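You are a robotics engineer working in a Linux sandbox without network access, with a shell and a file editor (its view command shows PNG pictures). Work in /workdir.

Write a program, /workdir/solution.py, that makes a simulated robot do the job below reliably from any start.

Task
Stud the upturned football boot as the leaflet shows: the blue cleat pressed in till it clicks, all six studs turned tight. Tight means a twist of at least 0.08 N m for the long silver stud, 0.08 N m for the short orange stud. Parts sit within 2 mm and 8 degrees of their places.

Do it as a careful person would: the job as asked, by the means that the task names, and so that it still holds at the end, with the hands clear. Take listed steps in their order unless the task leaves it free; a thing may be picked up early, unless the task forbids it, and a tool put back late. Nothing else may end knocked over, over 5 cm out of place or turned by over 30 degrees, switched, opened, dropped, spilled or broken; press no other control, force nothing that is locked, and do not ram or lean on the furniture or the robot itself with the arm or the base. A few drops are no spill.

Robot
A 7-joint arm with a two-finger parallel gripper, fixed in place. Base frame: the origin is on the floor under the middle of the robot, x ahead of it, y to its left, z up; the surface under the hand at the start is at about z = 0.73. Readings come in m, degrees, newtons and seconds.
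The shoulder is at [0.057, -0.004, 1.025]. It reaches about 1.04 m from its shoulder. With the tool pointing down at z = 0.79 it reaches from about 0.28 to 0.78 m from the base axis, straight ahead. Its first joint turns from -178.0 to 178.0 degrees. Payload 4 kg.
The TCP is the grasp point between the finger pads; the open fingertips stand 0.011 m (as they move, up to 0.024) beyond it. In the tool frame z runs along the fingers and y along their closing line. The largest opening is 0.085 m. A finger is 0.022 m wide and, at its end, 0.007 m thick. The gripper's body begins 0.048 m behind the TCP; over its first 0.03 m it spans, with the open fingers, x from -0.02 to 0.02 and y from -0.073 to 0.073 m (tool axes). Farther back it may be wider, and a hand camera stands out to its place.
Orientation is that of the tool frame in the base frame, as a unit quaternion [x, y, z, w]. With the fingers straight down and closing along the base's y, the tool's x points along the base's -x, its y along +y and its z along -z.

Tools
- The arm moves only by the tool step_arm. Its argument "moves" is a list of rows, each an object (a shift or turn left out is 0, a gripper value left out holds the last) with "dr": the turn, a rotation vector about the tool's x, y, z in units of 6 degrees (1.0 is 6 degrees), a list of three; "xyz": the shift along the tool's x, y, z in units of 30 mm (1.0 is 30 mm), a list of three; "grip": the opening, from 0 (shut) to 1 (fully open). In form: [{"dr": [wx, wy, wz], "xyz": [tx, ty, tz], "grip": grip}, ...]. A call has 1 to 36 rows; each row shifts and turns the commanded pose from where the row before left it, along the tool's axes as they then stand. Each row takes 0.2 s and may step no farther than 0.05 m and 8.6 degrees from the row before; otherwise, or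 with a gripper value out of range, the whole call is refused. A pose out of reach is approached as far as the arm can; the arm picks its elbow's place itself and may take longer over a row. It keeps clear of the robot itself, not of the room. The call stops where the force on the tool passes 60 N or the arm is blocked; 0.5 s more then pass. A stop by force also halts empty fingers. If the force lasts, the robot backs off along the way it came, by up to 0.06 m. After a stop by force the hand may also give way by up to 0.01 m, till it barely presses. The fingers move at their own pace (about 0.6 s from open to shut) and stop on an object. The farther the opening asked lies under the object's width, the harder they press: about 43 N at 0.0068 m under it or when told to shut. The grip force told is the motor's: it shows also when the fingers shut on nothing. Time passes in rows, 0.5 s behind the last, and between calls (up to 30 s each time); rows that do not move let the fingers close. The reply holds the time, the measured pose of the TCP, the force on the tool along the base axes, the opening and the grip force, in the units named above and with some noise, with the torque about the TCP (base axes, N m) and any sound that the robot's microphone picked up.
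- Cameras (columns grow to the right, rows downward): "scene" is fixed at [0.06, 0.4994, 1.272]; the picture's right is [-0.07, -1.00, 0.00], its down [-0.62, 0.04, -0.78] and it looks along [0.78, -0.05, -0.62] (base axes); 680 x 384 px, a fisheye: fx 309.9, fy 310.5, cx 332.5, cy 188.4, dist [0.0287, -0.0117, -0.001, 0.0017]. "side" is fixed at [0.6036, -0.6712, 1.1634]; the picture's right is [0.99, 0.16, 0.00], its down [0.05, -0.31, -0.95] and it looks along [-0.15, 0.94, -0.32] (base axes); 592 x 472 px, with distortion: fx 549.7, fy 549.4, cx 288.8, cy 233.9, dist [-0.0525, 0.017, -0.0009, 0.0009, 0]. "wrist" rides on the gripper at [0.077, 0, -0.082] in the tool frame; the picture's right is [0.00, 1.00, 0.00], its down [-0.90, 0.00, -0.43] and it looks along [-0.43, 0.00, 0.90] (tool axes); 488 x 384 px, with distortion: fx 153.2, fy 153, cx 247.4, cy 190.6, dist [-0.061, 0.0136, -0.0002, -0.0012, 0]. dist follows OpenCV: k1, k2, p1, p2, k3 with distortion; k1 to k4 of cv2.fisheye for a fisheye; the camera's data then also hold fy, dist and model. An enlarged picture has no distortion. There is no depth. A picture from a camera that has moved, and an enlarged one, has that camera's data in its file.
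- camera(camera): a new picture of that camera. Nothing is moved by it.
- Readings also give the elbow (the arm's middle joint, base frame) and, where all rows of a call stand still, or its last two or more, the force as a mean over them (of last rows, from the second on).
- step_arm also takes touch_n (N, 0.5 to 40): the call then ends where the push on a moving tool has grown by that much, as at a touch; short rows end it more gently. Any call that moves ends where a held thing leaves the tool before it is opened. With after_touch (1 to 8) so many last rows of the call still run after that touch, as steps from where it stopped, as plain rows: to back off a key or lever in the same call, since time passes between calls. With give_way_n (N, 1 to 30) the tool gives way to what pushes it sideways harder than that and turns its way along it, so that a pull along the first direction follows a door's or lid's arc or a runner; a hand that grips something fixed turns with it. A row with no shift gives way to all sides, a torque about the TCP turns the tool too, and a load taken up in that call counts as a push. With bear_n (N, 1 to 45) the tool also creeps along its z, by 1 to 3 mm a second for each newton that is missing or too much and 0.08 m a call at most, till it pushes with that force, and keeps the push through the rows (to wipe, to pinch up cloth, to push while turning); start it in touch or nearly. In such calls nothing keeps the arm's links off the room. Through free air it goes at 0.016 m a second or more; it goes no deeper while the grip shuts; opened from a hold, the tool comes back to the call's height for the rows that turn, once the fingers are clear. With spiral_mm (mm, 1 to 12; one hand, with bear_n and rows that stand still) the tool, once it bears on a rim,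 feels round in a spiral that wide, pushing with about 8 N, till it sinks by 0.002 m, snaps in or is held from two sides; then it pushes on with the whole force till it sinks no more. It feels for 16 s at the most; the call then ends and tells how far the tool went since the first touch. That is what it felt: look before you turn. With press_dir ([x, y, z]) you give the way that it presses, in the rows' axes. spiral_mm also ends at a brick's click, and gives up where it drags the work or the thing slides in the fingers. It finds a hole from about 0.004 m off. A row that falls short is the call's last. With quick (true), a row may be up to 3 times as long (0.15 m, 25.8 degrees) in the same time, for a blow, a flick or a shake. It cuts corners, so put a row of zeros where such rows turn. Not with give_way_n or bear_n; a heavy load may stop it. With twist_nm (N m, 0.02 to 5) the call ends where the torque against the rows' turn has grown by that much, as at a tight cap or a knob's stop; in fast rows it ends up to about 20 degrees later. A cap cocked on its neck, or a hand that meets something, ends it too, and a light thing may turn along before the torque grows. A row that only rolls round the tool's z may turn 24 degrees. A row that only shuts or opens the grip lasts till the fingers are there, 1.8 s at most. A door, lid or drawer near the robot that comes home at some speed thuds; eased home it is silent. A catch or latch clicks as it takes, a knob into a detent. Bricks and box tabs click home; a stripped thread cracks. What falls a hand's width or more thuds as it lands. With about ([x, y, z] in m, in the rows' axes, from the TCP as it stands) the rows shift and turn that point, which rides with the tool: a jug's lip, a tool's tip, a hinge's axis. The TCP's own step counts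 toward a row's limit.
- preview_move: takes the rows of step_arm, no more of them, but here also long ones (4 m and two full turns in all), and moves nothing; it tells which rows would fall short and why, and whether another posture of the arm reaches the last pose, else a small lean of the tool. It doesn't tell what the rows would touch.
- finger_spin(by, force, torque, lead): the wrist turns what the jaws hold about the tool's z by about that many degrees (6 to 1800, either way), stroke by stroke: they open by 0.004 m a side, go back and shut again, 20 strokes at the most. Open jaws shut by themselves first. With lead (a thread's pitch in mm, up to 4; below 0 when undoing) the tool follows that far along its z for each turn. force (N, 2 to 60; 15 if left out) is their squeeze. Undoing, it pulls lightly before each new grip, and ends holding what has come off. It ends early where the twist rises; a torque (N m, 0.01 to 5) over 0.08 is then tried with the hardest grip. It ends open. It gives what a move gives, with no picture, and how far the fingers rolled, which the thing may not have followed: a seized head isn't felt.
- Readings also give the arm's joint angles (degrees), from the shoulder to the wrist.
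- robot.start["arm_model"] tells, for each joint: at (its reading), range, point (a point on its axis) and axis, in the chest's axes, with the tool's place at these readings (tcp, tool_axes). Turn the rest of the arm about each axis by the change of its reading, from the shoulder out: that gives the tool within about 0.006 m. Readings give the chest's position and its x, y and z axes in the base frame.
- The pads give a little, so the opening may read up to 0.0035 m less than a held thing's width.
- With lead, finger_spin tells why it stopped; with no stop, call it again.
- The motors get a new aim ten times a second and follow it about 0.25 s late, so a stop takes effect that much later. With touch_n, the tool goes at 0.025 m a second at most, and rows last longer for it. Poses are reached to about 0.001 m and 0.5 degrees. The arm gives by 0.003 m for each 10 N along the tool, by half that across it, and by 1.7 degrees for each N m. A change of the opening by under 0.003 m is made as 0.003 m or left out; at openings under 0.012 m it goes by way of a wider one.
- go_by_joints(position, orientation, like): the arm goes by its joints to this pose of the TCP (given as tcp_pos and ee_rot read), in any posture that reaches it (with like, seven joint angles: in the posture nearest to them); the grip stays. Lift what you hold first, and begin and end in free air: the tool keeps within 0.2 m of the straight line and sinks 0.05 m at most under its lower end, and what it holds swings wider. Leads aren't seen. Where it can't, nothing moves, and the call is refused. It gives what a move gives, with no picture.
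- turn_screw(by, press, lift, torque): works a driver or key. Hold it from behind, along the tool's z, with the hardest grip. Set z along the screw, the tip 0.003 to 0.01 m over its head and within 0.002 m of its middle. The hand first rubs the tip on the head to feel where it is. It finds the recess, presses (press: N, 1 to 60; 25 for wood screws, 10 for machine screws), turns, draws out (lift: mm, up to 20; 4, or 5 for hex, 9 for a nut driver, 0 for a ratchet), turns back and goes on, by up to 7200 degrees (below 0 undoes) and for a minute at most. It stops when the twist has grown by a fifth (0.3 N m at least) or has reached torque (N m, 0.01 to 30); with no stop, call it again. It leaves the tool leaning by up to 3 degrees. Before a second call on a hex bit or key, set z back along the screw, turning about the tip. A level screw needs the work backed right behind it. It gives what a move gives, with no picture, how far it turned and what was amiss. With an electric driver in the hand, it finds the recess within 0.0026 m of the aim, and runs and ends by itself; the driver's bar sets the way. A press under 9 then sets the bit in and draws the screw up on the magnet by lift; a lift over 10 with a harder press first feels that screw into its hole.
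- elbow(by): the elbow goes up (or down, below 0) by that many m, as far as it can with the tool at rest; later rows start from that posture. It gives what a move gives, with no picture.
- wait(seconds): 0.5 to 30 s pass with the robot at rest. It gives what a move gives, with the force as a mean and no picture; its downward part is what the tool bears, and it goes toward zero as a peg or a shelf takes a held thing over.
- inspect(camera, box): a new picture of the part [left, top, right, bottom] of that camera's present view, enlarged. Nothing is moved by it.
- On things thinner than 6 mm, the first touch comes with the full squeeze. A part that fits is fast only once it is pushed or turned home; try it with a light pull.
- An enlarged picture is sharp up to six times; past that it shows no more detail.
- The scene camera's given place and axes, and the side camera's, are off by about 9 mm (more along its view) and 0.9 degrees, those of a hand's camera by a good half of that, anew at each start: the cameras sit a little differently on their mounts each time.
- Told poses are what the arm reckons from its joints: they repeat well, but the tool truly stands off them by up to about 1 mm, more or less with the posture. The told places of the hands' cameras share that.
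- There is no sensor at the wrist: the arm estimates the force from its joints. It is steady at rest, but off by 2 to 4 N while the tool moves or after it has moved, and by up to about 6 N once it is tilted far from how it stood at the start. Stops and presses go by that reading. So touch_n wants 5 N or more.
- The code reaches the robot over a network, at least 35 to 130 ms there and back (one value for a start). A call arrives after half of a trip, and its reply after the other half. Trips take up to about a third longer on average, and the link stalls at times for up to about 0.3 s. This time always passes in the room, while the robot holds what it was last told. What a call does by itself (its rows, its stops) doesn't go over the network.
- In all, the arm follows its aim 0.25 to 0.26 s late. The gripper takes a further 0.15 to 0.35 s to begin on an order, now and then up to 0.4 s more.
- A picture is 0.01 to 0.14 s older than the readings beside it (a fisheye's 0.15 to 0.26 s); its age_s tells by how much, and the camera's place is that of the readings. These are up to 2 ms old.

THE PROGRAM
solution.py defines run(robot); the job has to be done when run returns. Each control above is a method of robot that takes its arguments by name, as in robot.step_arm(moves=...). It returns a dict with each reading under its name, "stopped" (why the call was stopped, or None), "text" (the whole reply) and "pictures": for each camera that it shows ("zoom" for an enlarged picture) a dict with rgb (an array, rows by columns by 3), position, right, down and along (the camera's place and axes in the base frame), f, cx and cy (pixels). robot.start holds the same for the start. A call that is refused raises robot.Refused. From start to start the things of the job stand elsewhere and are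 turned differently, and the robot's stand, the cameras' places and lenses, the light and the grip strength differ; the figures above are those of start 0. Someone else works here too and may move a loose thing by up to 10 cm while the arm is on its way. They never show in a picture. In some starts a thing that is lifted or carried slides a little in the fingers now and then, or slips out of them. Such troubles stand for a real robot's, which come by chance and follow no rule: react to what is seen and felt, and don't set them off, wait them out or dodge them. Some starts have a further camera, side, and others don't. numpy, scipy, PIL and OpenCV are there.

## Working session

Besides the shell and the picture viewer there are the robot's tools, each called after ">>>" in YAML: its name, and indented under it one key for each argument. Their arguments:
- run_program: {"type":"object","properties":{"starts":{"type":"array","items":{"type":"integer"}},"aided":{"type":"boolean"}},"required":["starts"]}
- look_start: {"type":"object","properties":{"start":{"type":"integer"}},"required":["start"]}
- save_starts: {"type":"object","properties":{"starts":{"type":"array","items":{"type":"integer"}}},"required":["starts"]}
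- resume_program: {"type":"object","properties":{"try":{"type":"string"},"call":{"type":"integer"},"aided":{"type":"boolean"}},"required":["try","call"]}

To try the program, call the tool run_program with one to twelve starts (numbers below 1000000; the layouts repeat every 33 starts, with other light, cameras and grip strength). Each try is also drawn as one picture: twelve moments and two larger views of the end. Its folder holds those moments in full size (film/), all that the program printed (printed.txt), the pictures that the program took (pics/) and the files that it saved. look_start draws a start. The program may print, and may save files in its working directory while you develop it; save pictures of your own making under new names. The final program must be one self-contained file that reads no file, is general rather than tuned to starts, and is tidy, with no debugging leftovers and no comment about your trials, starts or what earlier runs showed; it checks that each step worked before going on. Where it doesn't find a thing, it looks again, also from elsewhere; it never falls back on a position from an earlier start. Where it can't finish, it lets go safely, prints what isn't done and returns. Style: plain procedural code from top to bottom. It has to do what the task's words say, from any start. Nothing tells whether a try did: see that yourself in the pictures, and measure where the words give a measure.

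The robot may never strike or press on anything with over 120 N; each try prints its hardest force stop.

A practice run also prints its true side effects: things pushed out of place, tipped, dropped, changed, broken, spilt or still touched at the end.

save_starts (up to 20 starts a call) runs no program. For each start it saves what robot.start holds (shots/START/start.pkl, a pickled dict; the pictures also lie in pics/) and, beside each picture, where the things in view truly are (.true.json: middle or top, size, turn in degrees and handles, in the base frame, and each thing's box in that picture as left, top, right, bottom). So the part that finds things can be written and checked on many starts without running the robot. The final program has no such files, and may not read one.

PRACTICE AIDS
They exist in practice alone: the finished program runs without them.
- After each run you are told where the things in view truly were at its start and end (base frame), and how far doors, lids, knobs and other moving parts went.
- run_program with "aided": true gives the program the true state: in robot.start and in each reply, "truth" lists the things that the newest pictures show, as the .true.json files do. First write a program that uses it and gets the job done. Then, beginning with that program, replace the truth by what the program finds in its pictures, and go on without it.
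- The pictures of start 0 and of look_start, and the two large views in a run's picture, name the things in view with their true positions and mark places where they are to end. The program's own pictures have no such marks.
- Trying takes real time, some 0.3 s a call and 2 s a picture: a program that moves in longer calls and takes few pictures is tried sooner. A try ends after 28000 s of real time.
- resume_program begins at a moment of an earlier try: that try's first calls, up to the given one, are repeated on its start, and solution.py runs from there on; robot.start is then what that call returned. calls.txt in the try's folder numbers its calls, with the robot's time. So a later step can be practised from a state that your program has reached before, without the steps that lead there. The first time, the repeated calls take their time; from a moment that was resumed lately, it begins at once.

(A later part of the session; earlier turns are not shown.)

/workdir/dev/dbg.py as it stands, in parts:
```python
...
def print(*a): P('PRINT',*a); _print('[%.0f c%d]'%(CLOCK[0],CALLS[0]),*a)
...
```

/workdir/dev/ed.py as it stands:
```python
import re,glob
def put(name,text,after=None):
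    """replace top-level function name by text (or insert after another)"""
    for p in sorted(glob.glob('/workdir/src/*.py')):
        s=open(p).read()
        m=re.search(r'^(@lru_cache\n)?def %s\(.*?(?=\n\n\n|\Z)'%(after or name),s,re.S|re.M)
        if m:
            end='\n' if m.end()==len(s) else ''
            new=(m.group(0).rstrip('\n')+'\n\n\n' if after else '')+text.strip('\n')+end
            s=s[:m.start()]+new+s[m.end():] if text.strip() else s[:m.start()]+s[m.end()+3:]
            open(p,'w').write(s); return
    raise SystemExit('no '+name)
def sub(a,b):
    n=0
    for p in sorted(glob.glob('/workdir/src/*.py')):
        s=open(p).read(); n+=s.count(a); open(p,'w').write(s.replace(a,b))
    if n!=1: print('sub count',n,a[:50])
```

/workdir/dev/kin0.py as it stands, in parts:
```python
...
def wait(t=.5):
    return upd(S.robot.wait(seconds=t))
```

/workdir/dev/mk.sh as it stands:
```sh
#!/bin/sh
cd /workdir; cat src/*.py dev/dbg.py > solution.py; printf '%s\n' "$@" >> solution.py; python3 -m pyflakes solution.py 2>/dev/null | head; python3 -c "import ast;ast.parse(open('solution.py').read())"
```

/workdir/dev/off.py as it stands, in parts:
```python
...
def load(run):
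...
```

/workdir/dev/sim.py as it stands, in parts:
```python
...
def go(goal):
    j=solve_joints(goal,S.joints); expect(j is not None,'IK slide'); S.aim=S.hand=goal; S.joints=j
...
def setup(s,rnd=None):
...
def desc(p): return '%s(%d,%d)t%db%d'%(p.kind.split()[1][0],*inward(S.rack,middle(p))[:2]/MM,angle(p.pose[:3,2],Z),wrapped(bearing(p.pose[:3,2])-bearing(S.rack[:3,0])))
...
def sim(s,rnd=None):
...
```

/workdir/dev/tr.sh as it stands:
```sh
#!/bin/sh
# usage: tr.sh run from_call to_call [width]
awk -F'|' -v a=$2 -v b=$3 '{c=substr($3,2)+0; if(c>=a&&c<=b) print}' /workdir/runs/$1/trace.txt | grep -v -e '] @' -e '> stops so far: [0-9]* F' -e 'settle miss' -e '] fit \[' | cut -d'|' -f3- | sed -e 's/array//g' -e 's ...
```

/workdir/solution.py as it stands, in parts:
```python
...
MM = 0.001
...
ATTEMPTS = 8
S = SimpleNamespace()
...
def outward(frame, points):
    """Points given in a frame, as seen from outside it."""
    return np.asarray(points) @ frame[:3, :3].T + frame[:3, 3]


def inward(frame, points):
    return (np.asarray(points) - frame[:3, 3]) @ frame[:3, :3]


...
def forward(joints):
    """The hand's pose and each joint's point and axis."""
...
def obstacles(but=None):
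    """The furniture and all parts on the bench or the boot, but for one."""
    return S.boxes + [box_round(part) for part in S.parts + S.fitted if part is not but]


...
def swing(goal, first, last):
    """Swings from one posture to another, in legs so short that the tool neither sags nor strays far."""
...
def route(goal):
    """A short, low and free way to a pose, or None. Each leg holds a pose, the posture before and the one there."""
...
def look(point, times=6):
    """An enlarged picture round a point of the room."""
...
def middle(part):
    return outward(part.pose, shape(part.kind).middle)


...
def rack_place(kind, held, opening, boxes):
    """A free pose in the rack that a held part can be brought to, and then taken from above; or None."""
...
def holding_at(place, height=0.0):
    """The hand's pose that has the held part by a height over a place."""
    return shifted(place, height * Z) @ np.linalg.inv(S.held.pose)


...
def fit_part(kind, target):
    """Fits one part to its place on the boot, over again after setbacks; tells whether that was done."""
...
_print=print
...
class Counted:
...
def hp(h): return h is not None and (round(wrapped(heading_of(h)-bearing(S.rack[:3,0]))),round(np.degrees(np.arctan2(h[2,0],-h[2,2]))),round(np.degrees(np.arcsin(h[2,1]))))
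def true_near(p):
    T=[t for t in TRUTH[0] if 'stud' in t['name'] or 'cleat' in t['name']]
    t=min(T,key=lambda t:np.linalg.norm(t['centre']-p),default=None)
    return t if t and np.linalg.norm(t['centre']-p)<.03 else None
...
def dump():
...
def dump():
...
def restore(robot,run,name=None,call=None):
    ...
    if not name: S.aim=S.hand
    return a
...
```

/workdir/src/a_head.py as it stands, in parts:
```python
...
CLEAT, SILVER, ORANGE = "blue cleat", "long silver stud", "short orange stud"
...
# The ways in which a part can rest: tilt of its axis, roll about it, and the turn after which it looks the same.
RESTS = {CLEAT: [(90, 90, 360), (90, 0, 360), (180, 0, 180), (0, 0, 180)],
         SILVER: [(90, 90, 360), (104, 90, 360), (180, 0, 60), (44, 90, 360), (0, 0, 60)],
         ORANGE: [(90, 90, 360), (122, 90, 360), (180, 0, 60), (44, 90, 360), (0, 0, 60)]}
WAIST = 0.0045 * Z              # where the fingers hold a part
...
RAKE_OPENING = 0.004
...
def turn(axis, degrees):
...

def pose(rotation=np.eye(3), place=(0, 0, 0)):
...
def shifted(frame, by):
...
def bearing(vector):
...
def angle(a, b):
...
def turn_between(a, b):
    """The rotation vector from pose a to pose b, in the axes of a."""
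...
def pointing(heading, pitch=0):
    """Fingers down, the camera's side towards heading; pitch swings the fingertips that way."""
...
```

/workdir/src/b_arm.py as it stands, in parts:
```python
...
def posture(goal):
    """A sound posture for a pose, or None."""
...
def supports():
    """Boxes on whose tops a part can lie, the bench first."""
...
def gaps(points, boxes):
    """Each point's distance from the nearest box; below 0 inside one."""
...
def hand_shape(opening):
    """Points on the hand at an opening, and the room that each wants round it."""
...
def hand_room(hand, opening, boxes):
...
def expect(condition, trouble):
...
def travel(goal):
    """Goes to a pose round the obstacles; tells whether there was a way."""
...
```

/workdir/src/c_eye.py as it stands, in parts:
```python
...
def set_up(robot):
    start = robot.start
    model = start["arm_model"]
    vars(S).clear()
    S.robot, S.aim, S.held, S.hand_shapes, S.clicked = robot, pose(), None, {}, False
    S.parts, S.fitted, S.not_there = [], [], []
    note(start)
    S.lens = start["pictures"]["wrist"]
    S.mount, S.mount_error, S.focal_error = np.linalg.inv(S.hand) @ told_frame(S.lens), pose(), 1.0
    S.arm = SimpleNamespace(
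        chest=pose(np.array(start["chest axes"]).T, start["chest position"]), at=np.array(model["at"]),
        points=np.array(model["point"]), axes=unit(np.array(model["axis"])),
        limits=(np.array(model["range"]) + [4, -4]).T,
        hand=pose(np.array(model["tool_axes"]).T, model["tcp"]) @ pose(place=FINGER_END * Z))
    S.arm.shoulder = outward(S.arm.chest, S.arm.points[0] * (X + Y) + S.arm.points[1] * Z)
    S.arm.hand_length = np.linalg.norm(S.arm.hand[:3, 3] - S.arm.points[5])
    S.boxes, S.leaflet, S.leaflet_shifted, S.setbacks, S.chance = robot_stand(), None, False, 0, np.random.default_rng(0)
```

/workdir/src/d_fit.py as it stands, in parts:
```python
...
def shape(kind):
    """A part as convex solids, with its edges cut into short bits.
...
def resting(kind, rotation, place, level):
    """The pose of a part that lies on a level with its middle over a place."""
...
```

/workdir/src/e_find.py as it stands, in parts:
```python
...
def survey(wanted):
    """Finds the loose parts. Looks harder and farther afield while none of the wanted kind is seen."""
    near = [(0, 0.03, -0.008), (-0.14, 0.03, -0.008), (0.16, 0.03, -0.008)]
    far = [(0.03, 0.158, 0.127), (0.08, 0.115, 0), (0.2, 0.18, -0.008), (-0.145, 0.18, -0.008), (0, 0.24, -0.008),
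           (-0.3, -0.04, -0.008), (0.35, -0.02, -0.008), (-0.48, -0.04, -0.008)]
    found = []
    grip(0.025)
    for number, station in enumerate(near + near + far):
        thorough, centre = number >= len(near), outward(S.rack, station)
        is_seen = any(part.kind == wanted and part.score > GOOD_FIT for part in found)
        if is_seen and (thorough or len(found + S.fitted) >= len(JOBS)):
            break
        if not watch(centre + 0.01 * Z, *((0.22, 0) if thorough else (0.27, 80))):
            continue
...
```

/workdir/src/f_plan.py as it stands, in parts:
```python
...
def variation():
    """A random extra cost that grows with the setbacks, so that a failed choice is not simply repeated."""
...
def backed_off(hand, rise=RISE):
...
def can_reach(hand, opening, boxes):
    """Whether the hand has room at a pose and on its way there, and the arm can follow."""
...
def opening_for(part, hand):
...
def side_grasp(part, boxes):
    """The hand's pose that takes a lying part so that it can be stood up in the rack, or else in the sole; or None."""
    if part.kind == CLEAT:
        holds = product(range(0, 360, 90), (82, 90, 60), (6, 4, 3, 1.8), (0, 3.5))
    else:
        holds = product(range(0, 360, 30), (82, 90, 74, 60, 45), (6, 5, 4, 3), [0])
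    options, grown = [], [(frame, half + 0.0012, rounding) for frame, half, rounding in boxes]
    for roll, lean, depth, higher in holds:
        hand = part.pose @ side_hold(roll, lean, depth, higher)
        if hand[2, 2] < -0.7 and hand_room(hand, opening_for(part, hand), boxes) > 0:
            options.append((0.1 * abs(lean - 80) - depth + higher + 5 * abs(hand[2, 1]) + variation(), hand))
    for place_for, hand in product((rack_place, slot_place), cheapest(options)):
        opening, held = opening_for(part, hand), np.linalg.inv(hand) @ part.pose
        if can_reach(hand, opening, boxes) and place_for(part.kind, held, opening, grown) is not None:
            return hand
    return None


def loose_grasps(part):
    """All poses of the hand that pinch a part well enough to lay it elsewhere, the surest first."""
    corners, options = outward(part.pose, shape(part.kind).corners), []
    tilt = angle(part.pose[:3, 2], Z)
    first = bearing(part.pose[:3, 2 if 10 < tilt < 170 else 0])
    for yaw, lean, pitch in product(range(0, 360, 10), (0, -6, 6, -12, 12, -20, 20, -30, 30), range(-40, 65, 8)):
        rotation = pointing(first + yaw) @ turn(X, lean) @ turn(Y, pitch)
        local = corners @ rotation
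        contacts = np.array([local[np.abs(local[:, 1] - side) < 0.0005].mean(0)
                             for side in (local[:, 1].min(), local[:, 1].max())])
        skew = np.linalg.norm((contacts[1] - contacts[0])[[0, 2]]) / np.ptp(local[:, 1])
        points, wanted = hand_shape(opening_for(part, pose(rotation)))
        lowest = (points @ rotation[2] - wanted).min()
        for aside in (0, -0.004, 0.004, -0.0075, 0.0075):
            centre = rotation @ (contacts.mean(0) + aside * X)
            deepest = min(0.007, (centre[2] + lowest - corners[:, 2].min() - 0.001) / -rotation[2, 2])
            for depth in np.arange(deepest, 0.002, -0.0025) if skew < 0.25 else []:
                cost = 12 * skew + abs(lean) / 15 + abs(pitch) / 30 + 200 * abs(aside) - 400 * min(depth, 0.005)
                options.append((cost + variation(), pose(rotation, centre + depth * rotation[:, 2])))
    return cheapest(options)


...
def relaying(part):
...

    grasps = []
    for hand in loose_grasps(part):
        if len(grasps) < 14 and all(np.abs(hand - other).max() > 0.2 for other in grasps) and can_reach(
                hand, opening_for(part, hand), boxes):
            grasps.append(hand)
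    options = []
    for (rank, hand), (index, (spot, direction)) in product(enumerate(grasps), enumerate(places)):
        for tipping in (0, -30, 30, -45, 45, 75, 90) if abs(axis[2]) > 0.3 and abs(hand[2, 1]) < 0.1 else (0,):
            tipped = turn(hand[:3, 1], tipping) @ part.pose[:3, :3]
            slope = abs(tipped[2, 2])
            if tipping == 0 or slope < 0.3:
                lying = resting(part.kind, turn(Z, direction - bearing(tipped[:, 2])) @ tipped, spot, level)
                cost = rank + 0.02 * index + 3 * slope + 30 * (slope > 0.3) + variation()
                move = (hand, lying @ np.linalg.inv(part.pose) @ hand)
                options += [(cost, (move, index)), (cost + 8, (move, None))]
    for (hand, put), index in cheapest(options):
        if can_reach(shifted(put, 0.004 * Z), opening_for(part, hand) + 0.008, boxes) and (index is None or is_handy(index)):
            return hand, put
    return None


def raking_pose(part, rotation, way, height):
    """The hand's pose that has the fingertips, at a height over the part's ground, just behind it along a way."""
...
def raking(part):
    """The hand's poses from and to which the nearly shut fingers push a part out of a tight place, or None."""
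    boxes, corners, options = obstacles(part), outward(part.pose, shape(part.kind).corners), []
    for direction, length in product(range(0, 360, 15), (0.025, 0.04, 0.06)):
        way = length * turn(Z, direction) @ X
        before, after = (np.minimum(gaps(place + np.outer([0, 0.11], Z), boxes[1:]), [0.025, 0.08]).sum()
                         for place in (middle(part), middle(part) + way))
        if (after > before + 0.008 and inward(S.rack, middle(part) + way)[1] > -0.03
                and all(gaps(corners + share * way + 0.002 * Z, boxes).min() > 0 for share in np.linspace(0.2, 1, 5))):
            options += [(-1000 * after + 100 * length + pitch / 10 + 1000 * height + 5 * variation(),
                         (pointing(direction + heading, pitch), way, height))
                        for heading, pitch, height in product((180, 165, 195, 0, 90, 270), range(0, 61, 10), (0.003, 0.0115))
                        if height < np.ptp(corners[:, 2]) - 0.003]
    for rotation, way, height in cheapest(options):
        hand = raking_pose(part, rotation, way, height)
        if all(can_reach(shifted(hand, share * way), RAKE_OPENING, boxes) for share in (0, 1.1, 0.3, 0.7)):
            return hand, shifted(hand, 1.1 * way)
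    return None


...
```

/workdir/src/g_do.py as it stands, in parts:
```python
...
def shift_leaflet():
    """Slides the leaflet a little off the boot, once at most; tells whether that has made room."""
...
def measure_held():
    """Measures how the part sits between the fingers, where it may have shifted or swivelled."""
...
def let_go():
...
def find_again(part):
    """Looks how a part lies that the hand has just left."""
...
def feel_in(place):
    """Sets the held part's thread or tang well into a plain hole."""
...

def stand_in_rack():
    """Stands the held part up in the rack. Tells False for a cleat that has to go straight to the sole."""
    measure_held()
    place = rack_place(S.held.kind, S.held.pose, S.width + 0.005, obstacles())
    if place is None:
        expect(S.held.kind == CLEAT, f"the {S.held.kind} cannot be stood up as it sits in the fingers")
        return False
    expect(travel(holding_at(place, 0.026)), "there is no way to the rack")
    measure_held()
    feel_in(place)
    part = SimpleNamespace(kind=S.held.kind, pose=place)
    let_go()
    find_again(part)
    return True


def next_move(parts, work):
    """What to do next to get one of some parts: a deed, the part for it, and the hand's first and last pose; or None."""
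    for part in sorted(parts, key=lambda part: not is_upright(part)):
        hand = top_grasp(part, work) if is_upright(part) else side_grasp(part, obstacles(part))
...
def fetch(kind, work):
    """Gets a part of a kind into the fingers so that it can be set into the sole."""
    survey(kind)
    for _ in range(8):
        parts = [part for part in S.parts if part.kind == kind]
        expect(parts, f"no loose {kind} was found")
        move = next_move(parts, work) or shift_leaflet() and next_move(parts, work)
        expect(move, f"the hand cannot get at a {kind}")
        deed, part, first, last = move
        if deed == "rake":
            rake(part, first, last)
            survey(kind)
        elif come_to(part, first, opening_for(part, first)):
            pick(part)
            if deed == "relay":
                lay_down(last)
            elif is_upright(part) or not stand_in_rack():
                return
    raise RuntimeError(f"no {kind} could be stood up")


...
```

```bash
cd /workdir; grep -H 'held w2' runs/025*/trace.txt | grep 'a82 fit' | grep '), 90, ' | cut -c1-100; cat > /tmp/x.py <<'EOF'
def run(robot):
    import glob
    for f in glob.glob('/workdir/runs/025*/log.pkl'):
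        for (n,c),(st,a) in pickle.load(open(f,'rb'))['snaps'].items():
            if n=='stand_in_rack' and np.abs(st['joints']-robot.start['joint angles']).max()<.25: found=f.split('/')[3],n,c
    restore(robot,*found); S.robot=Counted(robot); kind=S.held.kind
    way=route(holding_at(rack_place(kind,S.held.pose,.026,obstacles()),.026))
    look(S.hand[:3,3]); t=true_near(S.hand[:3,3]); _print(found,CLOCK[0],S.width,S.squeeze,t and inward(S.hand,t['centre'])/MM)
    for g,a,b in (way+[(g,b,a) for g,a,b in way[::-1]])*10:
            try: swing(forward(b)[0],a,b)
            except RuntimeError as e:
                _print(CLOCK[0],e,S.width); _print(inward(S.rack,outward(S.hand,middle(S.held)))/MM,hp(S.hand)); S.robot.wait(seconds=2)
                for c in ('scene','wrist'):
                    S.robot.camera(camera=c)
                    _print([(t['name'][:7],(inward(S.rack,t['centre'])/MM).round().tolist()) for t in TRUTH[0] if kind[:4] in t['name']])
                return
    look(S.hand[:3,3]); t=true_near(S.hand[:3,3]); _print(CLOCK[0],S.width,S.squeeze,t and inward(S.hand,t["centre"])/MM)
EOF
sh dev/mk.sh; cat /tmp/x.py >> solution.py
```

```text
runs/025_start21/trace.txt:[ 879| 440|c244|v134] held w20.9 prior [-7.75  0.   -1.5 ] a82 fit [-7.99
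runs/025_start23/trace.txt:[ 168|  93|c79|v47] held w20.9 prior [-11.4    0.    -1.72] a82 fit [-11.
runs/025_start26/trace.txt:[ 230| 135|c86|v42] held w20.9 prior [-11.54   0.    -1.25] a82 fit [-11.
runs/025_start29/trace.txt:[ 250| 146|c79|v35] held w21.1 prior [-11.77  -0.    -1.54] a82 fit [-11.
runs/025_start31/trace.txt:[ 162|  95|c68|v36] held w20.9 prior [-12.    -0.    -1.74] a82 fit [-12.
runs/025_start48/trace.txt:[ 245| 139|c88|v43] held w20.8 prior [-12.2    0.    -1.48] a82 fit [-12.
runs/025_start65/trace.txt:[ 248| 137|c88|v44] held w21.1 prior [-11.31  -0.    -1.04] a82 fit [-11.
```

>>> resume_program:
  try: "025_start48"
  call: 86
  aided: true

```text
start 48: the program ran to its end; ended at 208 s after 27 calls; force stops 0; side effects: none; picture: runs/039_start48/film.png
truly, at the start (base frame, m): blue centre cleat middle [0.461, 0.031, 0.736], turned -151.0 degrees; long silver stud middle [0.567, -0.062, 0.738], turned 133.0 degrees; long silver stud middle [0.514, 0.137, 0.738], turned -103.0 degrees; short orange stud middle [0.591, 0.088, 0.738], turned 128.0 degrees; short orange stud middle [0.354, 0.139, 0.738], turned 47.0 degrees; short orange stud middle [0.538, 0.097, 0.738], turned -74.0 degrees; short orange stud middle [0.64, -0.144, 0.738], turned 150.0 degrees
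truly, at the end (base frame, m): blue centre cleat middle [0.685, -0.117, 0.736], turned -6.0 degrees; long silver stud middle [0.567, -0.062, 0.738], turned 133.0 degrees; long silver stud middle [0.514, 0.137, 0.738], turned -103.0 degrees; short orange stud middle [0.591, 0.088, 0.738], turned 128.0 degrees; short orange stud middle [0.354, 0.139, 0.738], turned 47.0 degrees; short orange stud middle [0.538, 0.097, 0.738], turned -74.0 degrees; short orange stud middle [0.64, -0.144, 0.738], turned 150.0 degrees; black heel tip middle [0.736, -0.127, 0.745], turned 45.0 degrees; black heel tip middle [0.783, -0.08, 0.745], turned 45.0 degrees; worn heel tip middle [0.828, -0.202, 0.87], turned 45.0 degrees; worn heel tip middle [0.901, -0.275, 0.87], turned 45.0 degrees
('025_start48', 'stand_in_rack', 86) 138.4 0.0208 37.9 [-13.24  -0.1   -0.54]
205.4 the arm was stopped on its way: the held thing left the tool; the commanded pose is now the measured one 0.0
[172.41  36.67  29.9 ] (-14, 21, -10)
[('blue ce', [242.0, 16.0, -10.0])]
[('blue ce', [242.0, 16.0, -10.0])]
```

>>> resume_program:
  try: "025_start65"
  call: 86
  aided: true

```text
start 65: the program crashed; ended at 136 s after 0 calls; force stops 0; side effects: fb cleat is still touched; picture: runs/040_start65/film.png
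truly, at the start (base frame, m): blue centre cleat middle [0.431, -0.537, 0.736], turned -122.0 degrees; long silver stud middle [0.425, -0.577, 0.738], turned -128.0 degrees; long silver stud middle [0.361, -0.54, 0.738], turned -144.0 degrees; short orange stud middle [0.246, -0.576, 0.738], turned -124.0 degrees; short orange stud middle [0.187, -0.564, 0.738], turned 35.0 degrees; short orange stud middle [0.45, -0.499, 0.738], turned 156.0 degrees; short orange stud middle [0.273, -0.576, 0.738], turned -133.0 degrees
truly, at the end (base frame, m): blue centre cleat middle [0.093, -0.525, 0.771], turned -135.0 degrees; long silver stud middle [0.425, -0.577, 0.738], turned -128.0 degrees; long silver stud middle [0.361, -0.54, 0.738], turned -144.0 degrees; short orange stud middle [0.246, -0.576, 0.738], turned -124.0 degrees; short orange stud middle [0.187, -0.564, 0.738], turned 35.0 degrees; short orange stud middle [0.45, -0.499, 0.738], turned 156.0 degrees; short orange stud middle [0.273, -0.576, 0.738], turned -133.0 degrees; black heel tip middle [-0.01, -0.531, 0.745], turned -90.0 degrees; black heel tip middle [-0.01, -0.597, 0.745], turned -90.0 degrees; worn heel tip middle [-0.128, -0.543, 0.87], turned -90.0 degrees; worn heel tip middle [-0.232, -0.543, 0.87], turned -90.0 degrees
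Traceback (most recent call last):
  File "solution.py", line 1659, in run
    way=route(holding_at(rack_place(kind,S.held.pose,.026,obstacles()),.026))
              ~~~~~~~~~~^^^^^^^^^^^^^^^^^^^^^^^^^^^^^^^^^^^^^^^^^^^^^^^^^^^^
  File "solution.py", line 1242, in holding_at
    return shifted(place, height * Z) @ np.linalg.inv(S.held.pose)
           ~~~~~~~^^^^^^^^^^^^^^^^^^^
  File "solution.py", line 77, in shifted
    return pose(frame[:3, :3], frame[:3, 3] + by)
                ~~~~~^^^^^^^^
TypeError: 'NoneType' object is not subscriptable
```

>>> resume_program:
  try: "025_start29"
  call: 77
  aided: true

```text
start 29: the program ran to its end; ended at 388 s after 82 calls; force stops 0; side effects: fb cleat is still touched; picture: runs/041_start29/film.png
truly, at the start (base frame, m): blue centre cleat middle [0.525, 0.25, 0.736], turned 131.0 degrees; long silver stud middle [0.586, 0.184, 0.738], turned -123.0 degrees; long silver stud middle [0.6, 0.147, 0.738], turned -78.0 degrees; short orange stud middle [0.67, -0.037, 0.738], turned -34.0 degrees; short orange stud middle [0.702, 0.036, 0.738], turned 91.0 degrees; short orange stud middle [0.45, 0.19, 0.738], turned 171.0 degrees; short orange stud middle [0.481, 0.171, 0.739], turned -119.0 degrees
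truly, at the end (base frame, m): blue centre cleat middle [0.735, 0.004, 0.772], turned 42.0 degrees; long silver stud middle [0.586, 0.184, 0.738], turned -123.0 degrees; long silver stud middle [0.6, 0.147, 0.738], turned -78.0 degrees; short orange stud middle [0.67, -0.037, 0.738], turned -34.0 degrees; short orange stud middle [0.702, 0.036, 0.738], turned 91.0 degrees; short orange stud middle [0.45, 0.19, 0.738], turned 171.0 degrees; short orange stud middle [0.481, 0.171, 0.739], turned -119.0 degrees; black heel tip middle [0.807, -0.056, 0.745], turned 45.0 degrees; black heel tip middle [0.853, -0.009, 0.745], turned 45.0 degrees; worn heel tip middle [0.898, -0.131, 0.87], turned 45.0 degrees; worn heel tip middle [0.972, -0.205, 0.87], turned 45.0 degrees
('025_start29', 'stand_in_rack', 77) 144.9 0.0211 30.0 [-11.23   0.27  -1.7 ]
388.1 0.0209 29.6 [-11.17   0.12  -2.22]
```

```bash
cd /workdir; export OMP_NUM_THREADS=1; cat > dev/cov.py <<'EOF'
__name__='x'
exec(open('/workdir/dev/sim.py').read())
def landing(a):
    rnd=np.random.default_rng(a); s=a%33; setup(s); k=[CLEAT,SILVER,SILVER,ORANGE,ORANGE,ORANGE][rnd.integers(6)]; S.parts=[]
    while True:
        p=np.array([rnd.uniform(-.1,.2),rnd.uniform(0,.1),0])+rnd.uniform(.03,.15)*turn(Z,rnd.uniform(0,360))@X
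        if p[1]<-.055 or (abs(p[0])<.2 and p[1]<.075): continue
        tilt,roll,_=RESTS[k][rnd.choice(4,p=[.7,.12,.09,.09])]; c=outward(S.rack,p)
        lev=max(f[2,3]+h[2] for f,h,_ in supports()[:3] if (np.abs(inward(f,c)[:2])<h[:2]).all())
        F=resting(k,turn(Z,rnd.uniform(0,360))@turn(Y,tilt)@turn(Z,roll),c,lev)
        if gaps(outward(F,shape(k).corners),S.boxes[1:]).min()>-1e-5: break
    S.parts=[SimpleNamespace(kind=k,pose=F)]; return k
def job(a):
    kind=landing(a); log='%d L%d %s '%(a,a%33,desc(S.parts[0])); t0=time.time(); work=SimpleNamespace(heading=90,lean=0)
    try:
        for n in range(6):
            move=next_move(S.parts,work) or shift_leaflet() and next_move(S.parts,work); expect(move,'no move'); deed,part,hand,put=move; S.width=opening_for(part,hand)
            if deed=='rake':
                S.width=RAKE_OPENING; expect(travel(backed_off(hand)),'way to rake'); go(hand); go(put); go(backed_off(put)); part.pose=shifted(part.pose,(put-hand)[:3,3]/1.1)
                c=middle(part); part.pose=resting(kind,part.pose[:3,:3],c,max(f[2,3]+h[2] for f,h,_ in supports()[:3] if (np.abs(inward(f,c)[:2])<h[:2]).all())); log+='R'+str(hp(hand))+desc(part); continue
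            expect(travel(backed_off(hand)),'way to part'); go(hand)
            S.parts=[]; S.held=SimpleNamespace(kind=part.kind,pose=np.linalg.inv(hand)@part.pose); S.width-=.007; go(backed_off(hand))
            if put is None: log+='S'; break
            expect(travel(backed_off(put)),'way to put'); F=put@S.held.pose; log+='L%s d%.1f '%(hp(hand),-outward(S.held.pose,WAIST)[2]/MM); tilt=angle(F[:3,2],Z)
            if 70<tilt<110: F=resting(part.kind,turn(Z,bearing(F[:3,2]))@turn(Y,90)@turn(Z,RESTS[part.kind][0][1]),outward(F,shape(part.kind).middle),.73)
            S.parts=[SimpleNamespace(kind=part.kind,pose=F)]; S.held=None
        else: raise RuntimeError('loop')
    except RuntimeError as e: log+=' FAIL %s'%e
    return log+' SHIFTED'*S.leaflet_shifted+' %.0fs'%(time.time()-t0)
if len(sys.argv)>1:
    cv2.setNumThreads(1)
    for a in eval(sys.argv[1]): print(job(a),flush=True)
EOF
(timeout 560 python3 dev/cov.py "range(0,30)" > v/c1.txt 2>&1 & timeout 560 python3 dev/cov.py "range(30,60)" > v/c2.txt 2>&1; wait); cat v/c1.txt v/c2.txt
```

```text
0 L0 o(145,126)t122b-125 R(75, 60, 0)o(203,110)t122b-125L(4, 0, 0) d7.5 S 12s
1 L1 s(130,147)t90b-17 L(83, 64, 0) d7.6 S 7s
2 L2 o(53,75)t90b-117 L(-118, -24, 0) d2.3 S 4s
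3 L3 o(53,135)t90b-142  FAIL no move SHIFTED 17s
4 L4 o(73,224)t90b-61  FAIL no move SHIFTED 16s
5 L5 o(203,72)t90b-167 S 0s
6 L6 s(47,103)t90b-41 L(138, 56, 0) d6.6 S 12s
7 L7 o(151,131)t180b46 L(-33, -32, 0) d2.6 S 17s
8 L8 o(75,90)t90b131 L(-88, -32, 0) d4.2 S 11s
9 L9 s(100,140)t104b145 L(126, 56, 0) d6.8 S 9s
10 L10 o(-85,78)t90b-66 L(-67, -16, 0) d3.7 S 6s
11 L11 c(69,86)t0b45 L(-110, -32, 0) d5.4 S 8s
12 L12 o(231,59)t90b-164 S 0s
13 L13 o(210,109)t44b-94 L(-94, -8, 0) d5.8 S 5s
14 L14 c(31,112)t180b-116 L(64, 48, 0) d3.8 L(-80, 0, 0) d6.0 L(164, 0, 0) d6.0 S 32s
15 L15 o(-124,90)t44b-33 L(106, 48, 0) d3.2 S 12s
16 L16 o(33,123)t122b66 L(87, 48, 0) d3.4 L(-5, 0, 0) d7.5 S 23s
17 L17 o(82,105)t90b75 L(-105, -40, 0) d5.4 S 14s
18 L18 o(-28,79)t90b157 L(-112, -24, 0) d2.2 S 13s
19 L19 o(79,165)t44b64  FAIL no move SHIFTED 17s
20 L20 o(14,123)t90b63 L(84, 56, 0) d6.3 S 10s
21 L21 s(236,31)t90b115 L(-164, -8, 0) d5.1 S 5s
22 L22 o(-70,115)t122b-163  FAIL no move SHIFTED 22s
23 L23 c(223,76)t90b-119 S 0s
24 L24 s(220,43)t90b-25 L(154, -8, 0) d5.0 S 4s
25 L25 o(47,184)t90b-38  FAIL no move SHIFTED 14s
26 L26 o(162,171)t44b-52 L(-53, -24, 0) d3.1 S 9s
27 L27 c(216,0)t180b-71 L(109, 0, 0) d6.0 L(-155, 0, 0) d6.0 L(115, 0, 0) d6.0 L(-155, 0, 0) d6.0 L(-155, 0, 0) d6.0 L(115, 0, 0) d6.0  FAIL loop 68s
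28 L28 o(197,87)t90b45 S 0s
29 L29 o(203,163)t90b-177 L(92, 16, 0) d3.6 S 8s
30 L30 c(199,163)t90b78 L(-11, 0, 0) d4.3 S 5s
31 L31 o(-46,83)t90b51 L(-128, -16, 0) d2.4 S 9s
32 L32 o(244,0)t90b-65 L(-156, 0, 0) d6.5 S 3s
33 L0 o(35,166)t90b132  FAIL IK slide SHIFTED 6s
34 L1 c(53,115)t90b-73 L(107, 48, 0) d1.5 S 6s
35 L2 c(155,175)t90b-106  FAIL no move SHIFTED 13s
36 L3 s(56,188)t90b163  FAIL no move SHIFTED 15s
37 L4 c(50,110)t90b38 L(-92, -40, 0) d1.0 S 5s
38 L5 s(27,185)t90b118  FAIL no move SHIFTED 16s
39 L6 o(125,182)t90b125 L(126, 64, 0) d6.8 S 7s
40 L7 o(165,118)t90b-124 L(-34, -16, 0) d3.6 S 6s
41 L8 o(204,-11)t90b-30 S 0s
42 L9 c(126,149)t0b45 L(-41, -40, 0) d2.1 S 15s
43 L10 o(-86,104)t90b28 L(-71, -40, 0) d1.9 S 10s
44 L11 o(54,165)t180b103  FAIL no move SHIFTED 8s
45 L12 o(48,134)t90b-89  FAIL no move SHIFTED 13s
46 L13 o(28,122)t90b-174 L(95, 56, 0) d6.4 S 7s
47 L14 c(116,137)t90b9 L(100, 56, 0) d5.0 S 6s
48 L15 c(179,82)t90b-82 L(-82, 0, 0) d7.0 S 4s
49 L16 c(28,181)t90b-170  FAIL no move SHIFTED 9s
50 L17 o(162,201)t90b68 L(108, 56, 0) d7.9 S 11s
51 L18 s(38,83)t44b121 S 0s
52 L19 o(248,147)t90b83 L(-16, 8, 0) d5.2 S 6s
53 L20 o(227,120)t90b-20 S 0s
54 L21 s(65,238)t90b56  FAIL no move SHIFTED 11s
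55 L22 o(57,105)t122b165 L(115, 48, 0) d7.7 L(40, 0, 0) d7.5 S 20s
56 L23 s(182,87)t104b163 L(-17, 0, 0) d7.0 S 3s
57 L24 c(144,94)t90b26 L(-63, -32, 0) d2.9 S 5s
58 L25 o(236,34)t90b138 S 0s
59 L26 o(177,81)t90b47 S 0s
```

```bash
cd /workdir; sh dev/tr.sh 025_start19 655 770 150 | awk '{print}' | cut -c1-120 | head -90; cat dev/v1.py
```

```text
c656|v194] leaflet 0.66 [-166.19 70.96 -13.91]
c658|v196] identify silver [158. -68. -8.] None TRUE None
c659|v197] identify silver [ 77. -68. -8.] None TRUE None
c660|v198] identify silver [-158. 144. -8.] None TRUE None
c661|v199] identify silver [-143. 139. -8.] None TRUE None
c662|v200] identify silver [104. 101. -8.] None TRUE None
c663|v201] identify silver [-128. 109. -8.] None TRUE None
c667|v203] identify silver [ 61. -69. -8.] None TRUE None
c668|v204] identify silver [-23. -68. -8.] None TRUE None
c669|v205] identify silver [-161. 154. -8.] None TRUE None
c673|v207] identify silver [202. -67. -8.] None TRUE None
c674|v208] identify silver [274. -66. -8.] None TRUE None
c678|v210] identify silver [ 48. -68. -8.] None TRUE None
c679|v211] identify silver [ 19. -66. -8.] None TRUE None
c680|v212] identify silver [100. 101. -8.] None TRUE None
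c681|v213] identify silver [-21. 100. -8.] None TRUE None
c682|v214] identify silver [ 55. 100. -8.] None TRUE None
c683|v215] identify silver [12. 99. -8.] None TRUE None
c684|v216] identify silver [-64. 106. -8.] None TRUE None
c684|v216] NO WAY (0, 15, 0)
c684|v216] NO WAY (-30, 15, 0)
c684|v216] NO WAY (30, 15, 0)
c688|v218] identify silver [-67. -69. -8.] None TRUE None
c689|v219] identify silver [-163. 159. -8.] s(-170.0,165.2,-8.0)t90b3/0.81 TRUE None
c690|v220] identify silver [-168. 72. -8.] s(-164.7,76.5,-8.0)t90b3/0.90 TRUE None
c691|v221] identify silver [-165. 125. -8.] None TRUE None
c692|v222] identify silver [-180. -65. -8.] None TRUE None
c693|v223] identify silver [-166. 2. -8.] None TRUE None
c694|v224] identify silver [-129. 104. -8.] None TRUE None
c695|v225] identify silver [-64. 99. -8.] None TRUE None
c699|v227] identify silver [142. -65. -8.] None TRUE None
c700|v228] identify silver [254. -64. -8.] None TRUE None
c701|v229] identify silver [173. -66. -8.] None TRUE None
c702|v230] identify silver [104. 102. -8.] None TRUE None
c703|v231] identify silver [ 85. 102. -8.] None TRUE None
c704|v232] identify silver [156. -0. -8.] None TRUE None
c704|v232] NO WAY (0, 15, 0)
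c704|v232] NO WAY (30, 15, 0)
c708|v234] identify silver [-17. 121. 127.] None TRUE None
c709|v235] identify silver [-45. 121. 127.] None TRUE None
c710|v236] identify silver [-29. 194. 127.] None TRUE None
c711|v237] identify silver [-94. 206. 127.] None TRUE ('silver', None, 0)
c712|v238] identify silver [-31. 161. 127.] None TRUE None
c716|v240] identify silver [126. 110. 0.] None TRUE None
c717|v241] identify silver [155. 1. 0.] None TRUE None
c721|v243] identify silver [129. 111. -8.] None TRUE None
c722|v244] identify silver [130. 209. -8.] None TRUE None
c727|v246] identify silver [-163. 180. -8.] None TRUE None
c728|v247] identify silver [-179. 261. -8.] None TRUE None
c729|v248] identify silver [-159. 261. -8.] None TRUE None
c730|v249] identify silver [-131. 159. -8.] None TRUE None
c731|v250] identify silver [-165. 139. -8.] None TRUE None
c732|v251] identify silver [-138. 137. -8.] None TRUE None
c737|v253] identify silver [-124. 203. -8.] None TRUE None
c738|v254] identify silver [-160. 201. -8.] s(-157.7,193.1,-8.0)t90b-85/0.76 TRUE None
c739|v255] identify silver [-83. 203. -8.] None TRUE None
c740|v256] identify silver [-177. 264. -8.] None TRUE None
c741|v257] identify silver [-200. 265. -8.] None TRUE None
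c742|v258] identify silver [-154. 263. -8.] None TRUE None
c743|v259] identify silver [117. 213. -8.] None TRUE None
c743|v259] NO WAY (0, 15, 0)
c743|v259] NO WAY (-30, 15, 0)
c743|v259] NO WAY (30, 15, 0)
c743|v259] NO WAY (-60, 15, 0)
c743|v259] NO WAY (60, 15, 0)
c743|v259] NO WAY (-90, 15, 0)
c743|v259] NO WAY (90, 15, 0)
c748|v261] identify silver [-247. -70. -8.] None TRUE None
c749|v262] identify silver [-282. -68. -8.] None TRUE None
c750|v263] identify silver [-160. -1. -8.] None TRUE None
c754|v265] identify silver [310. -65. -8.] None TRUE None
c755|v266] identify silver [372. -66. -8.] None TRUE None
c756|v267] identify silver [450. -65. -8.] None TRUE None
c756|v267] NO WAY (-60, 15, 0)
c756|v267] NO WAY (60, 15, 0)
c756|v267] NO WAY (-90, 15, 0)
c756|v267] NO WAY (90, 15, 0)
c756|v267] NO WAY (120, 15, 0)
c756|v267] NO WAY (0, 0, 0)
c756|v267] NO WAY (150, 15, 0)
c756|v267] NO WAY (-30, 0, 0)
c756|v267] NO WAY (30, 0, 0)
c756|v267] NO WAY (-180, 15, 0)
c756|v267] NO WAY (-60, 15, 0)
c756|v267] NO WAY (-60, 0, 0)
c756|v267] NO WAY (60, 15, 0)
c756|v267] NO WAY (60, 0, 0)
c756|v267] NO WAY (60, 30, 0)
c756|v267] NO WAY (-150, 15, 0)
c756|v267] NO WAY (-90, 15, 0)
__name__='x'
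exec(open('/workdir/dev/f1.py').read())
ims=[]
for a in sys.argv[1:]:
    run,ids=a.split(':'); V=load(run)
    for i in eval('['+ids+']'):
        im=bgr(V[i]); cv2.putText(im,f'{run[9:]}:{i}',(4,20),0,.7,(0,255,0),2); ims.append(im)
print(ims[0].shape)
mont(ims,'v/a.png',4 if len(ims)>6 else 3,.8 if len(ims)>6 else 1)
```

```bash
cd /workdir; python3 dev/v1.py 025_start19:239,242,195,352,353,220
```

```text
(385, 488, 3)
```

View /workdir/v/a.png

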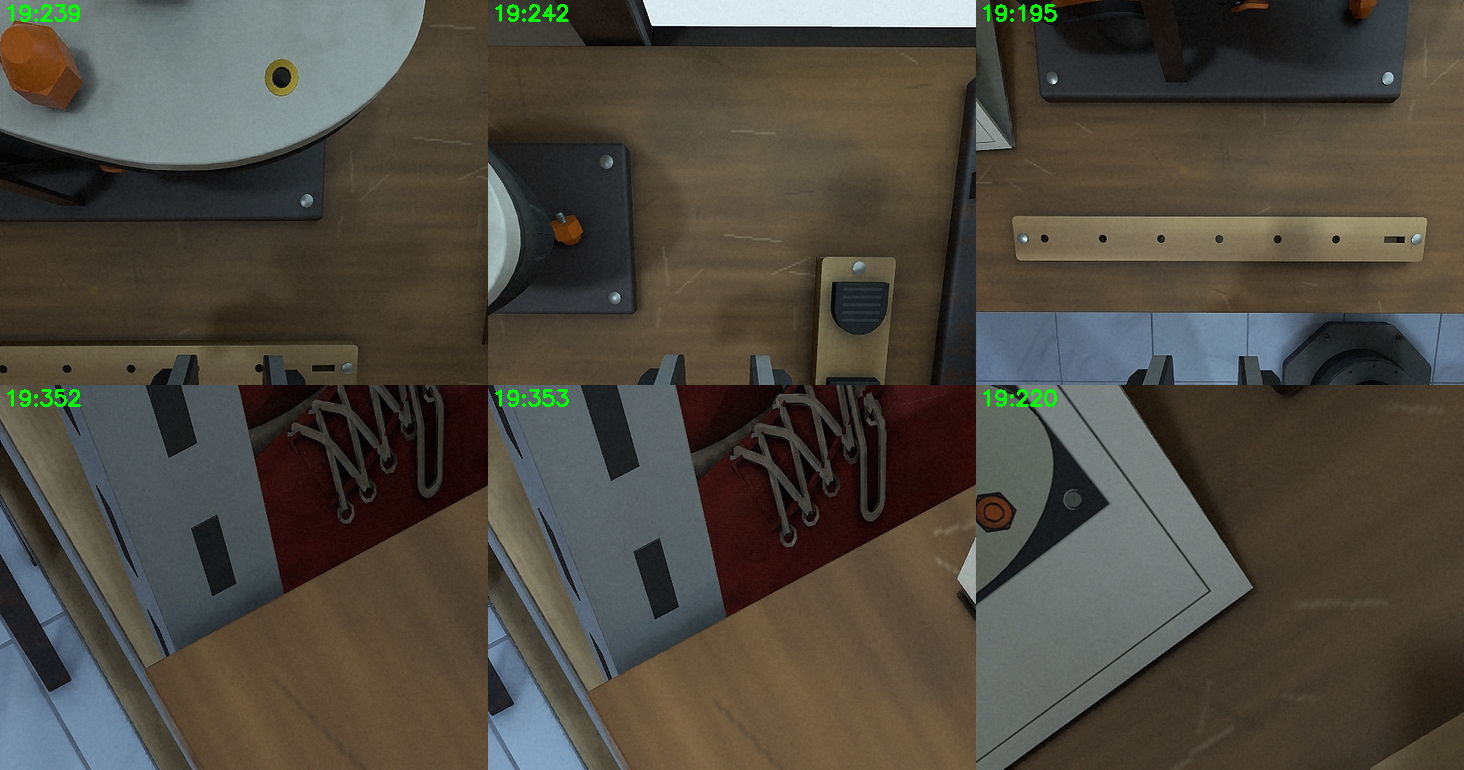

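```bash
cd /workdir; export OMP_NUM_THREADS=1; cp -r src /tmp/src_025; cat > /tmp/e.py <<'EOF'
exec(open('/workdir/dev/ed.py').read())
sub('''RESTS = {CLEAT: [(90, 90, 360), (90, 0, 360), (180, 0, 180), (0, 0, 180)],''','''RESTS = {CLEAT: [(90, 90, 360), (90, 0, 360), (180, 0, 180), (56, 90, 360), (0, 0, 180)],''')
sub('''    far = [(0.03, 0.158, 0.127), (0.08, 0.115, 0), (0.2, 0.18, -0.008), (-0.145, 0.18, -0.008), (0, 0.24, -0.008),
           (-0.3, -0.04, -0.008), (0.35, -0.02, -0.008), (-0.48, -0.04, -0.008)]
''','''    far = [(0.1, 0.19, 0), (0, 0.145, 0), (0.03, 0.158, 0.127), (0.2, 0.18, -0.008), (-0.145, 0.18, -0.008),
           (0, 0.24, -0.008), (-0.3, -0.04, -0.008), (0.35, -0.02, -0.008)]
''')
sub('range(-40, 65, 8)):','range(-40, 73, 8)):')
sub('''cost = 12 * skew + abs(lean) / 15 + abs(pitch) / 30 + 200 * abs(aside) - 400 * min(depth, 0.005)''','''cost = 15 * skew + abs(lean) / 15 + abs(pitch) / 30 + 150 * abs(aside) - 600 * min(depth, 0.006)''')
sub('range(0, 61, 10), (0.003, 0.0115))','range(0, 71, 10), (0.003, 0.0115))')
sub('''holds = product(range(0, 360, 90), (82, 90, 60), (6, 4, 3, 1.8), (0, 3.5))''','''holds = product(range(0, 360, 90), (82, 86, 90, 60), (6, 4.5, 3.3, 2.3, 1.8), (0, 3.5))''')
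sub('''holds = product(range(0, 360, 30), (82, 90, 74, 60, 45), (6, 5, 4, 3), [0])''','''holds = product(range(0, 360, 30), (82, 86, 90, 74, 60, 45), (6, 5.4, 4.4, 3), [0])''')
sub('''for tipping in (0, -30, 30, -45, 45, 75, 90) if''','''for tipping in (0, -30, 30, -45, 45, 60, 75, 90) if''')
sub('''            if tipping == 0 or slope < 0.3:
''','''            if tipping == 0 or slope < 0.55:
''')
sub('''3 * slope + 30 * (slope > 0.3) + variation()''','''3 * slope + 15 * (slope > 0.3) + 20 * (slope > 0.55) + variation()''')
put('stand_in_rack','''
def stand_in_rack():
    """Stands the held part up in the rack. Tells False for a cleat that has to go straight to the sole."""
    measure_held()
    for _ in range(3):
        place = rack_place(S.held.kind, S.held.pose, S.width + 0.005, obstacles())
        if place is None:
            expect(S.held.kind == CLEAT, f"the {S.held.kind} cannot be stood up as it sits in the fingers")
            return False
        expect(travel(holding_at(place, 0.026)), "there is no way to the rack")
        measure_held()
        if np.linalg.norm(turn_between(S.hand, holding_at(place))) < 15:
            break
    feel_in(place)
    part = SimpleNamespace(kind=S.held.kind, pose=place)
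    let_go()
    find_again(part)
    return True
''')
sub('''        expect(move, f"the hand cannot get at a {kind}")
''','''        if not move:
            S.doubtful += [middle(part) for part in parts]
            raise RuntimeError(f"the hand cannot get at a {kind}")
''')
EOF
python3 /tmp/e.py; sed -i 's/S\.not_there/S.doubtful/g' src/*.py
(timeout 560 python3 dev/cov.py "[2,3,7,10,14,18,19,22,25,27]" > v/c1.txt 2>&1 & timeout 560 python3 dev/cov.py "[31,33,34,35,37,42,43,44,45,57]" > v/c2.txt 2>&1; wait); cat v/c1.txt v/c2.txt
```

```text
2 L2 o(53,75)t90b-117 L(-118, -24, 0) d5.6 S 6s
3 L3 o(53,135)t90b-142  FAIL no move SHIFTED 19s
7 L7 o(151,131)t180b46 L(-33, -32, 0) d2.6 S 15s
10 L10 o(-85,78)t90b-66 L(-67, -16, 0) d3.7 S 5s
14 L14 c(31,112)t180b-116 L(64, 48, 0) d3.8 L(-80, -32, 0) d4.3 L(-180, 0, 0) d7.7 S 24s
18 L18 o(-28,79)t90b157 L(-102, -24, 0) d5.1 S 6s
19 L19 o(79,165)t44b64  FAIL no move SHIFTED 15s
22 L22 o(-70,115)t122b-163  FAIL no move SHIFTED 22s
25 L25 o(47,184)t90b-38  FAIL no move SHIFTED 13s
27 L27 c(216,0)t180b-71 L(109, 0, 0) d6.0 L(45, 0, 0) d7.7 S 21s
31 L31 o(-46,83)t90b51 L(-128, -16, 0) d2.4 S 11s
33 L0 o(35,166)t90b132  FAIL IK slide SHIFTED 6s
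34 L1 c(53,115)t90b-73 L(107, 48, 0) d1.5 S 6s
35 L2 c(155,175)t90b-106  FAIL no move SHIFTED 14s
37 L4 c(50,110)t90b38 L(-92, -40, 0) d1.0 S 5s
42 L9 c(126,149)t56b-40 L(139, 48, 0) d4.1 S 18s
43 L10 o(-86,104)t90b28 L(109, 48, 0) d5.0 S 16s
44 L11 o(54,165)t180b103  FAIL no move SHIFTED 12s
45 L12 o(48,134)t90b-89  FAIL no move SHIFTED 19s
57 L24 c(144,94)t90b26 L(-63, -32, 0) d2.9 S 4s
```

```bash
cd /workdir; export OMP_NUM_THREADS=1; cat > dev/cov2.py <<'EOF'
import sys; sys.argv=sys.argv[:1]
exec(open('/workdir/dev/cov.py').read())
def why(h,w,boxes):
    pts,want=hand_shape(w); g=np.array([gaps(outward(h,pts),[b])-want for b in boxes]); b,p=np.unravel_index(g.argmin(),g.shape)
    return 'room %.1f box %d pt %s'%(g.min()/MM,b,(pts[p]/MM).round())
for a in (3,19,45):
    landing(a); part=S.parts[0]; print(desc(part)); B=obstacles(part)
    G=loose_grasps(part); R=[hand_room(h,opening_for(part,h),B) for h in G]
    for i in np.argsort(R)[::-1][:4]: print('  ',hp(G[i]),why(G[i],opening_for(part,G[i]),B),why(backed_off(G[i]),opening_for(part,G[i]),B),posture(G[i]) is not None)
    out=[]
    for d,h,p in product(range(-90,30,15),range(0,360,15),(40,50,55,60,65,70)):
        way=.05*S.rack[:3,:3]@turn(Z,d)@X; hand=raking_pose(part,S.rack[:3,:3]@pointing(h,p),way,.003)
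        if hand_room(hand,.004,B)>.0005 and hand_room(shifted(hand,way),.004,B)>.0005: out.append((d,h,p,can_reach(hand,.004,B),can_reach(shifted(hand,way),.004,B)))
    print(out)
EOF
python3 dev/cov2.py
```

```text
o(53,135)t90b-142
   (107, 64, 0) room 0.7 box 10 pt [ 11. -14. -19.] room 10.7 box 4 pt [ 11.  28. -19.] True
   (117, 64, 0) room 0.6 box 4 pt [ 78.  15. -98.] room 6.6 box 4 pt [ 11.  28. -19.] True
   (107, 64, 0) room -0.7 box 10 pt [ 11. -14. -26.] room 9.8 box 4 pt [ 11.  28. -19.] True
   (77, 63, 6) room -0.8 box 10 pt [ 11. -20. -25.] room 15.6 box 4 pt [ 11. -14.  -4.] True
[]
o(79,165)t44b64
   (-176, 56, 6) room -5.5 box 4 pt [ 66. -15. -98.] room -18.1 box 4 pt [ 19.  13. -39.] False
   (-166, 56, 6) room -5.6 box 4 pt [ 66. -15. -98.] room -18.0 box 4 pt [ 19.  13. -39.] False
   (174, 56, 0) room -5.6 box 4 pt [ 20. -11. -85.] room -16.3 box 4 pt [ 19.  14. -39.] False
   (174, 56, 6) room -5.8 box 4 pt [ 66. -15. -98.] room -17.8 box 4 pt [ 19.  13. -39.] False
[]
o(48,134)t90b-89
   (111, 64, 0) room 0.8 box 10 pt [ 11.  14. -18.] room 10.2 box 4 pt [ 11.  28. -18.] True
   (121, 64, 0) room 0.7 box 10 pt [ 11.  14. -25.] room 6.1 box 4 pt [ 11.  28. -18.] True
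   (111, 64, 0) room 0.4 box 10 pt [ 11.  14. -25.] room 9.4 box 4 pt [ 11.  28. -18.] True
   (91, 64, 0) room -0.1 box 10 pt [ 11. -12. -25.] room 15.5 box 4 pt [11. 20. -4.] True
[]
```

```bash
cd /workdir; python3 - <<'EOF'
import pickle
print([k for k in pickle.load(open('/workdir/runs/025_start19/log.pkl','rb'))['snaps'] if k[0]=='fit_part'])
EOF
cat > /tmp/x.py <<'EOF'
def run(robot):
    c=max(c for n,c in pickle.load(open('/workdir/runs/025_start19/log.pkl','rb'))['snaps'] if n=='fit_part')
    a=restore(robot,'025_start19','fit_part',c); S.robot=Counted(robot); S.doubtful=[]
    global ATTEMPTS; ATTEMPTS=3
    try: _print(fit_part(*a))
    finally: dump()
EOF
sh dev/mk.sh "short()"; cat /tmp/x.py >> solution.py
```

```text
[('fit_part', 35), ('fit_part', 129), ('fit_part', 222), ('fit_part', 311), ('fit_part', 440), ('fit_part', 558), ('fit_part', 652)]
```

>>> resume_program:
  try: "025_start19"
  call: 652
  aided: true

```text
start 19: the program ran to its end; ended at 1862 s after 328 calls; force stops 0; side effects: none; picture: runs/042_start19/film.png
truly, at the start (base frame, m): blue centre cleat middle [0.586, 0.254, 0.736], turned -55.0 degrees; long silver stud middle [0.395, 0.391, 0.738], turned -48.0 degrees; long silver stud middle [0.455, 0.253, 0.738], turned 56.0 degrees; short orange stud middle [0.467, 0.348, 0.738], turned 25.0 degrees; short orange stud middle [0.506, 0.517, 0.738], turned 30.0 degrees; short orange stud middle [0.518, 0.476, 0.738], turned 5.0 degrees; short orange stud middle [0.392, 0.487, 0.738], turned 130.0 degrees; worn heel tip middle [0.493, 0.022, 0.87], turned 0.0 degrees; worn heel tip middle [0.493, -0.082, 0.87], turned 0.0 degrees; black heel tip middle [0.481, 0.14, 0.745], turned 0.0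 degrees; black heel tip middle [0.547, 0.14, 0.745], turned 0.0 degrees; yellow tray middle [0.515, -0.23, 0.744], turned -90.0 degrees
truly, at the end (base frame, m): blue centre cleat middle [0.594, 0.367, 0.866], turned 90.0 degrees; long silver stud middle [0.616, 0.518, 0.874], turned 160.0 degrees; long silver stud middle [0.573, 0.518, 0.874], turned 100.0 degrees; short orange stud middle [0.567, 0.398, 0.872], turned -10.0 degrees; short orange stud middle [0.615, 0.332, 0.872], turned 80.0 degrees; short orange stud middle [0.597, 0.327, 0.751], turned -99.0 degrees; short orange stud middle [0.625, 0.398, 0.872], turned 40.0 degrees; black heel tip middle [0.481, 0.14, 0.745], turned 0.0 degrees; worn heel tip middle [0.493, 0.022, 0.87], turned 0.0 degrees; black heel tip middle [0.547, 0.14, 0.745], turned 0.0 degrees; worn heel tip middle [0.493, -0.082, 0.87], turned 0.0 degrees; yellow tray middle [0.515, -0.23, 0.744], turned -90.0 degrees
[1350 c761] Setback: no loose short orange stud was found.
[1486 c873] Setback: no loose short orange stud was found.
[1862 c980] Setback: no loose short orange stud was found.
False
```

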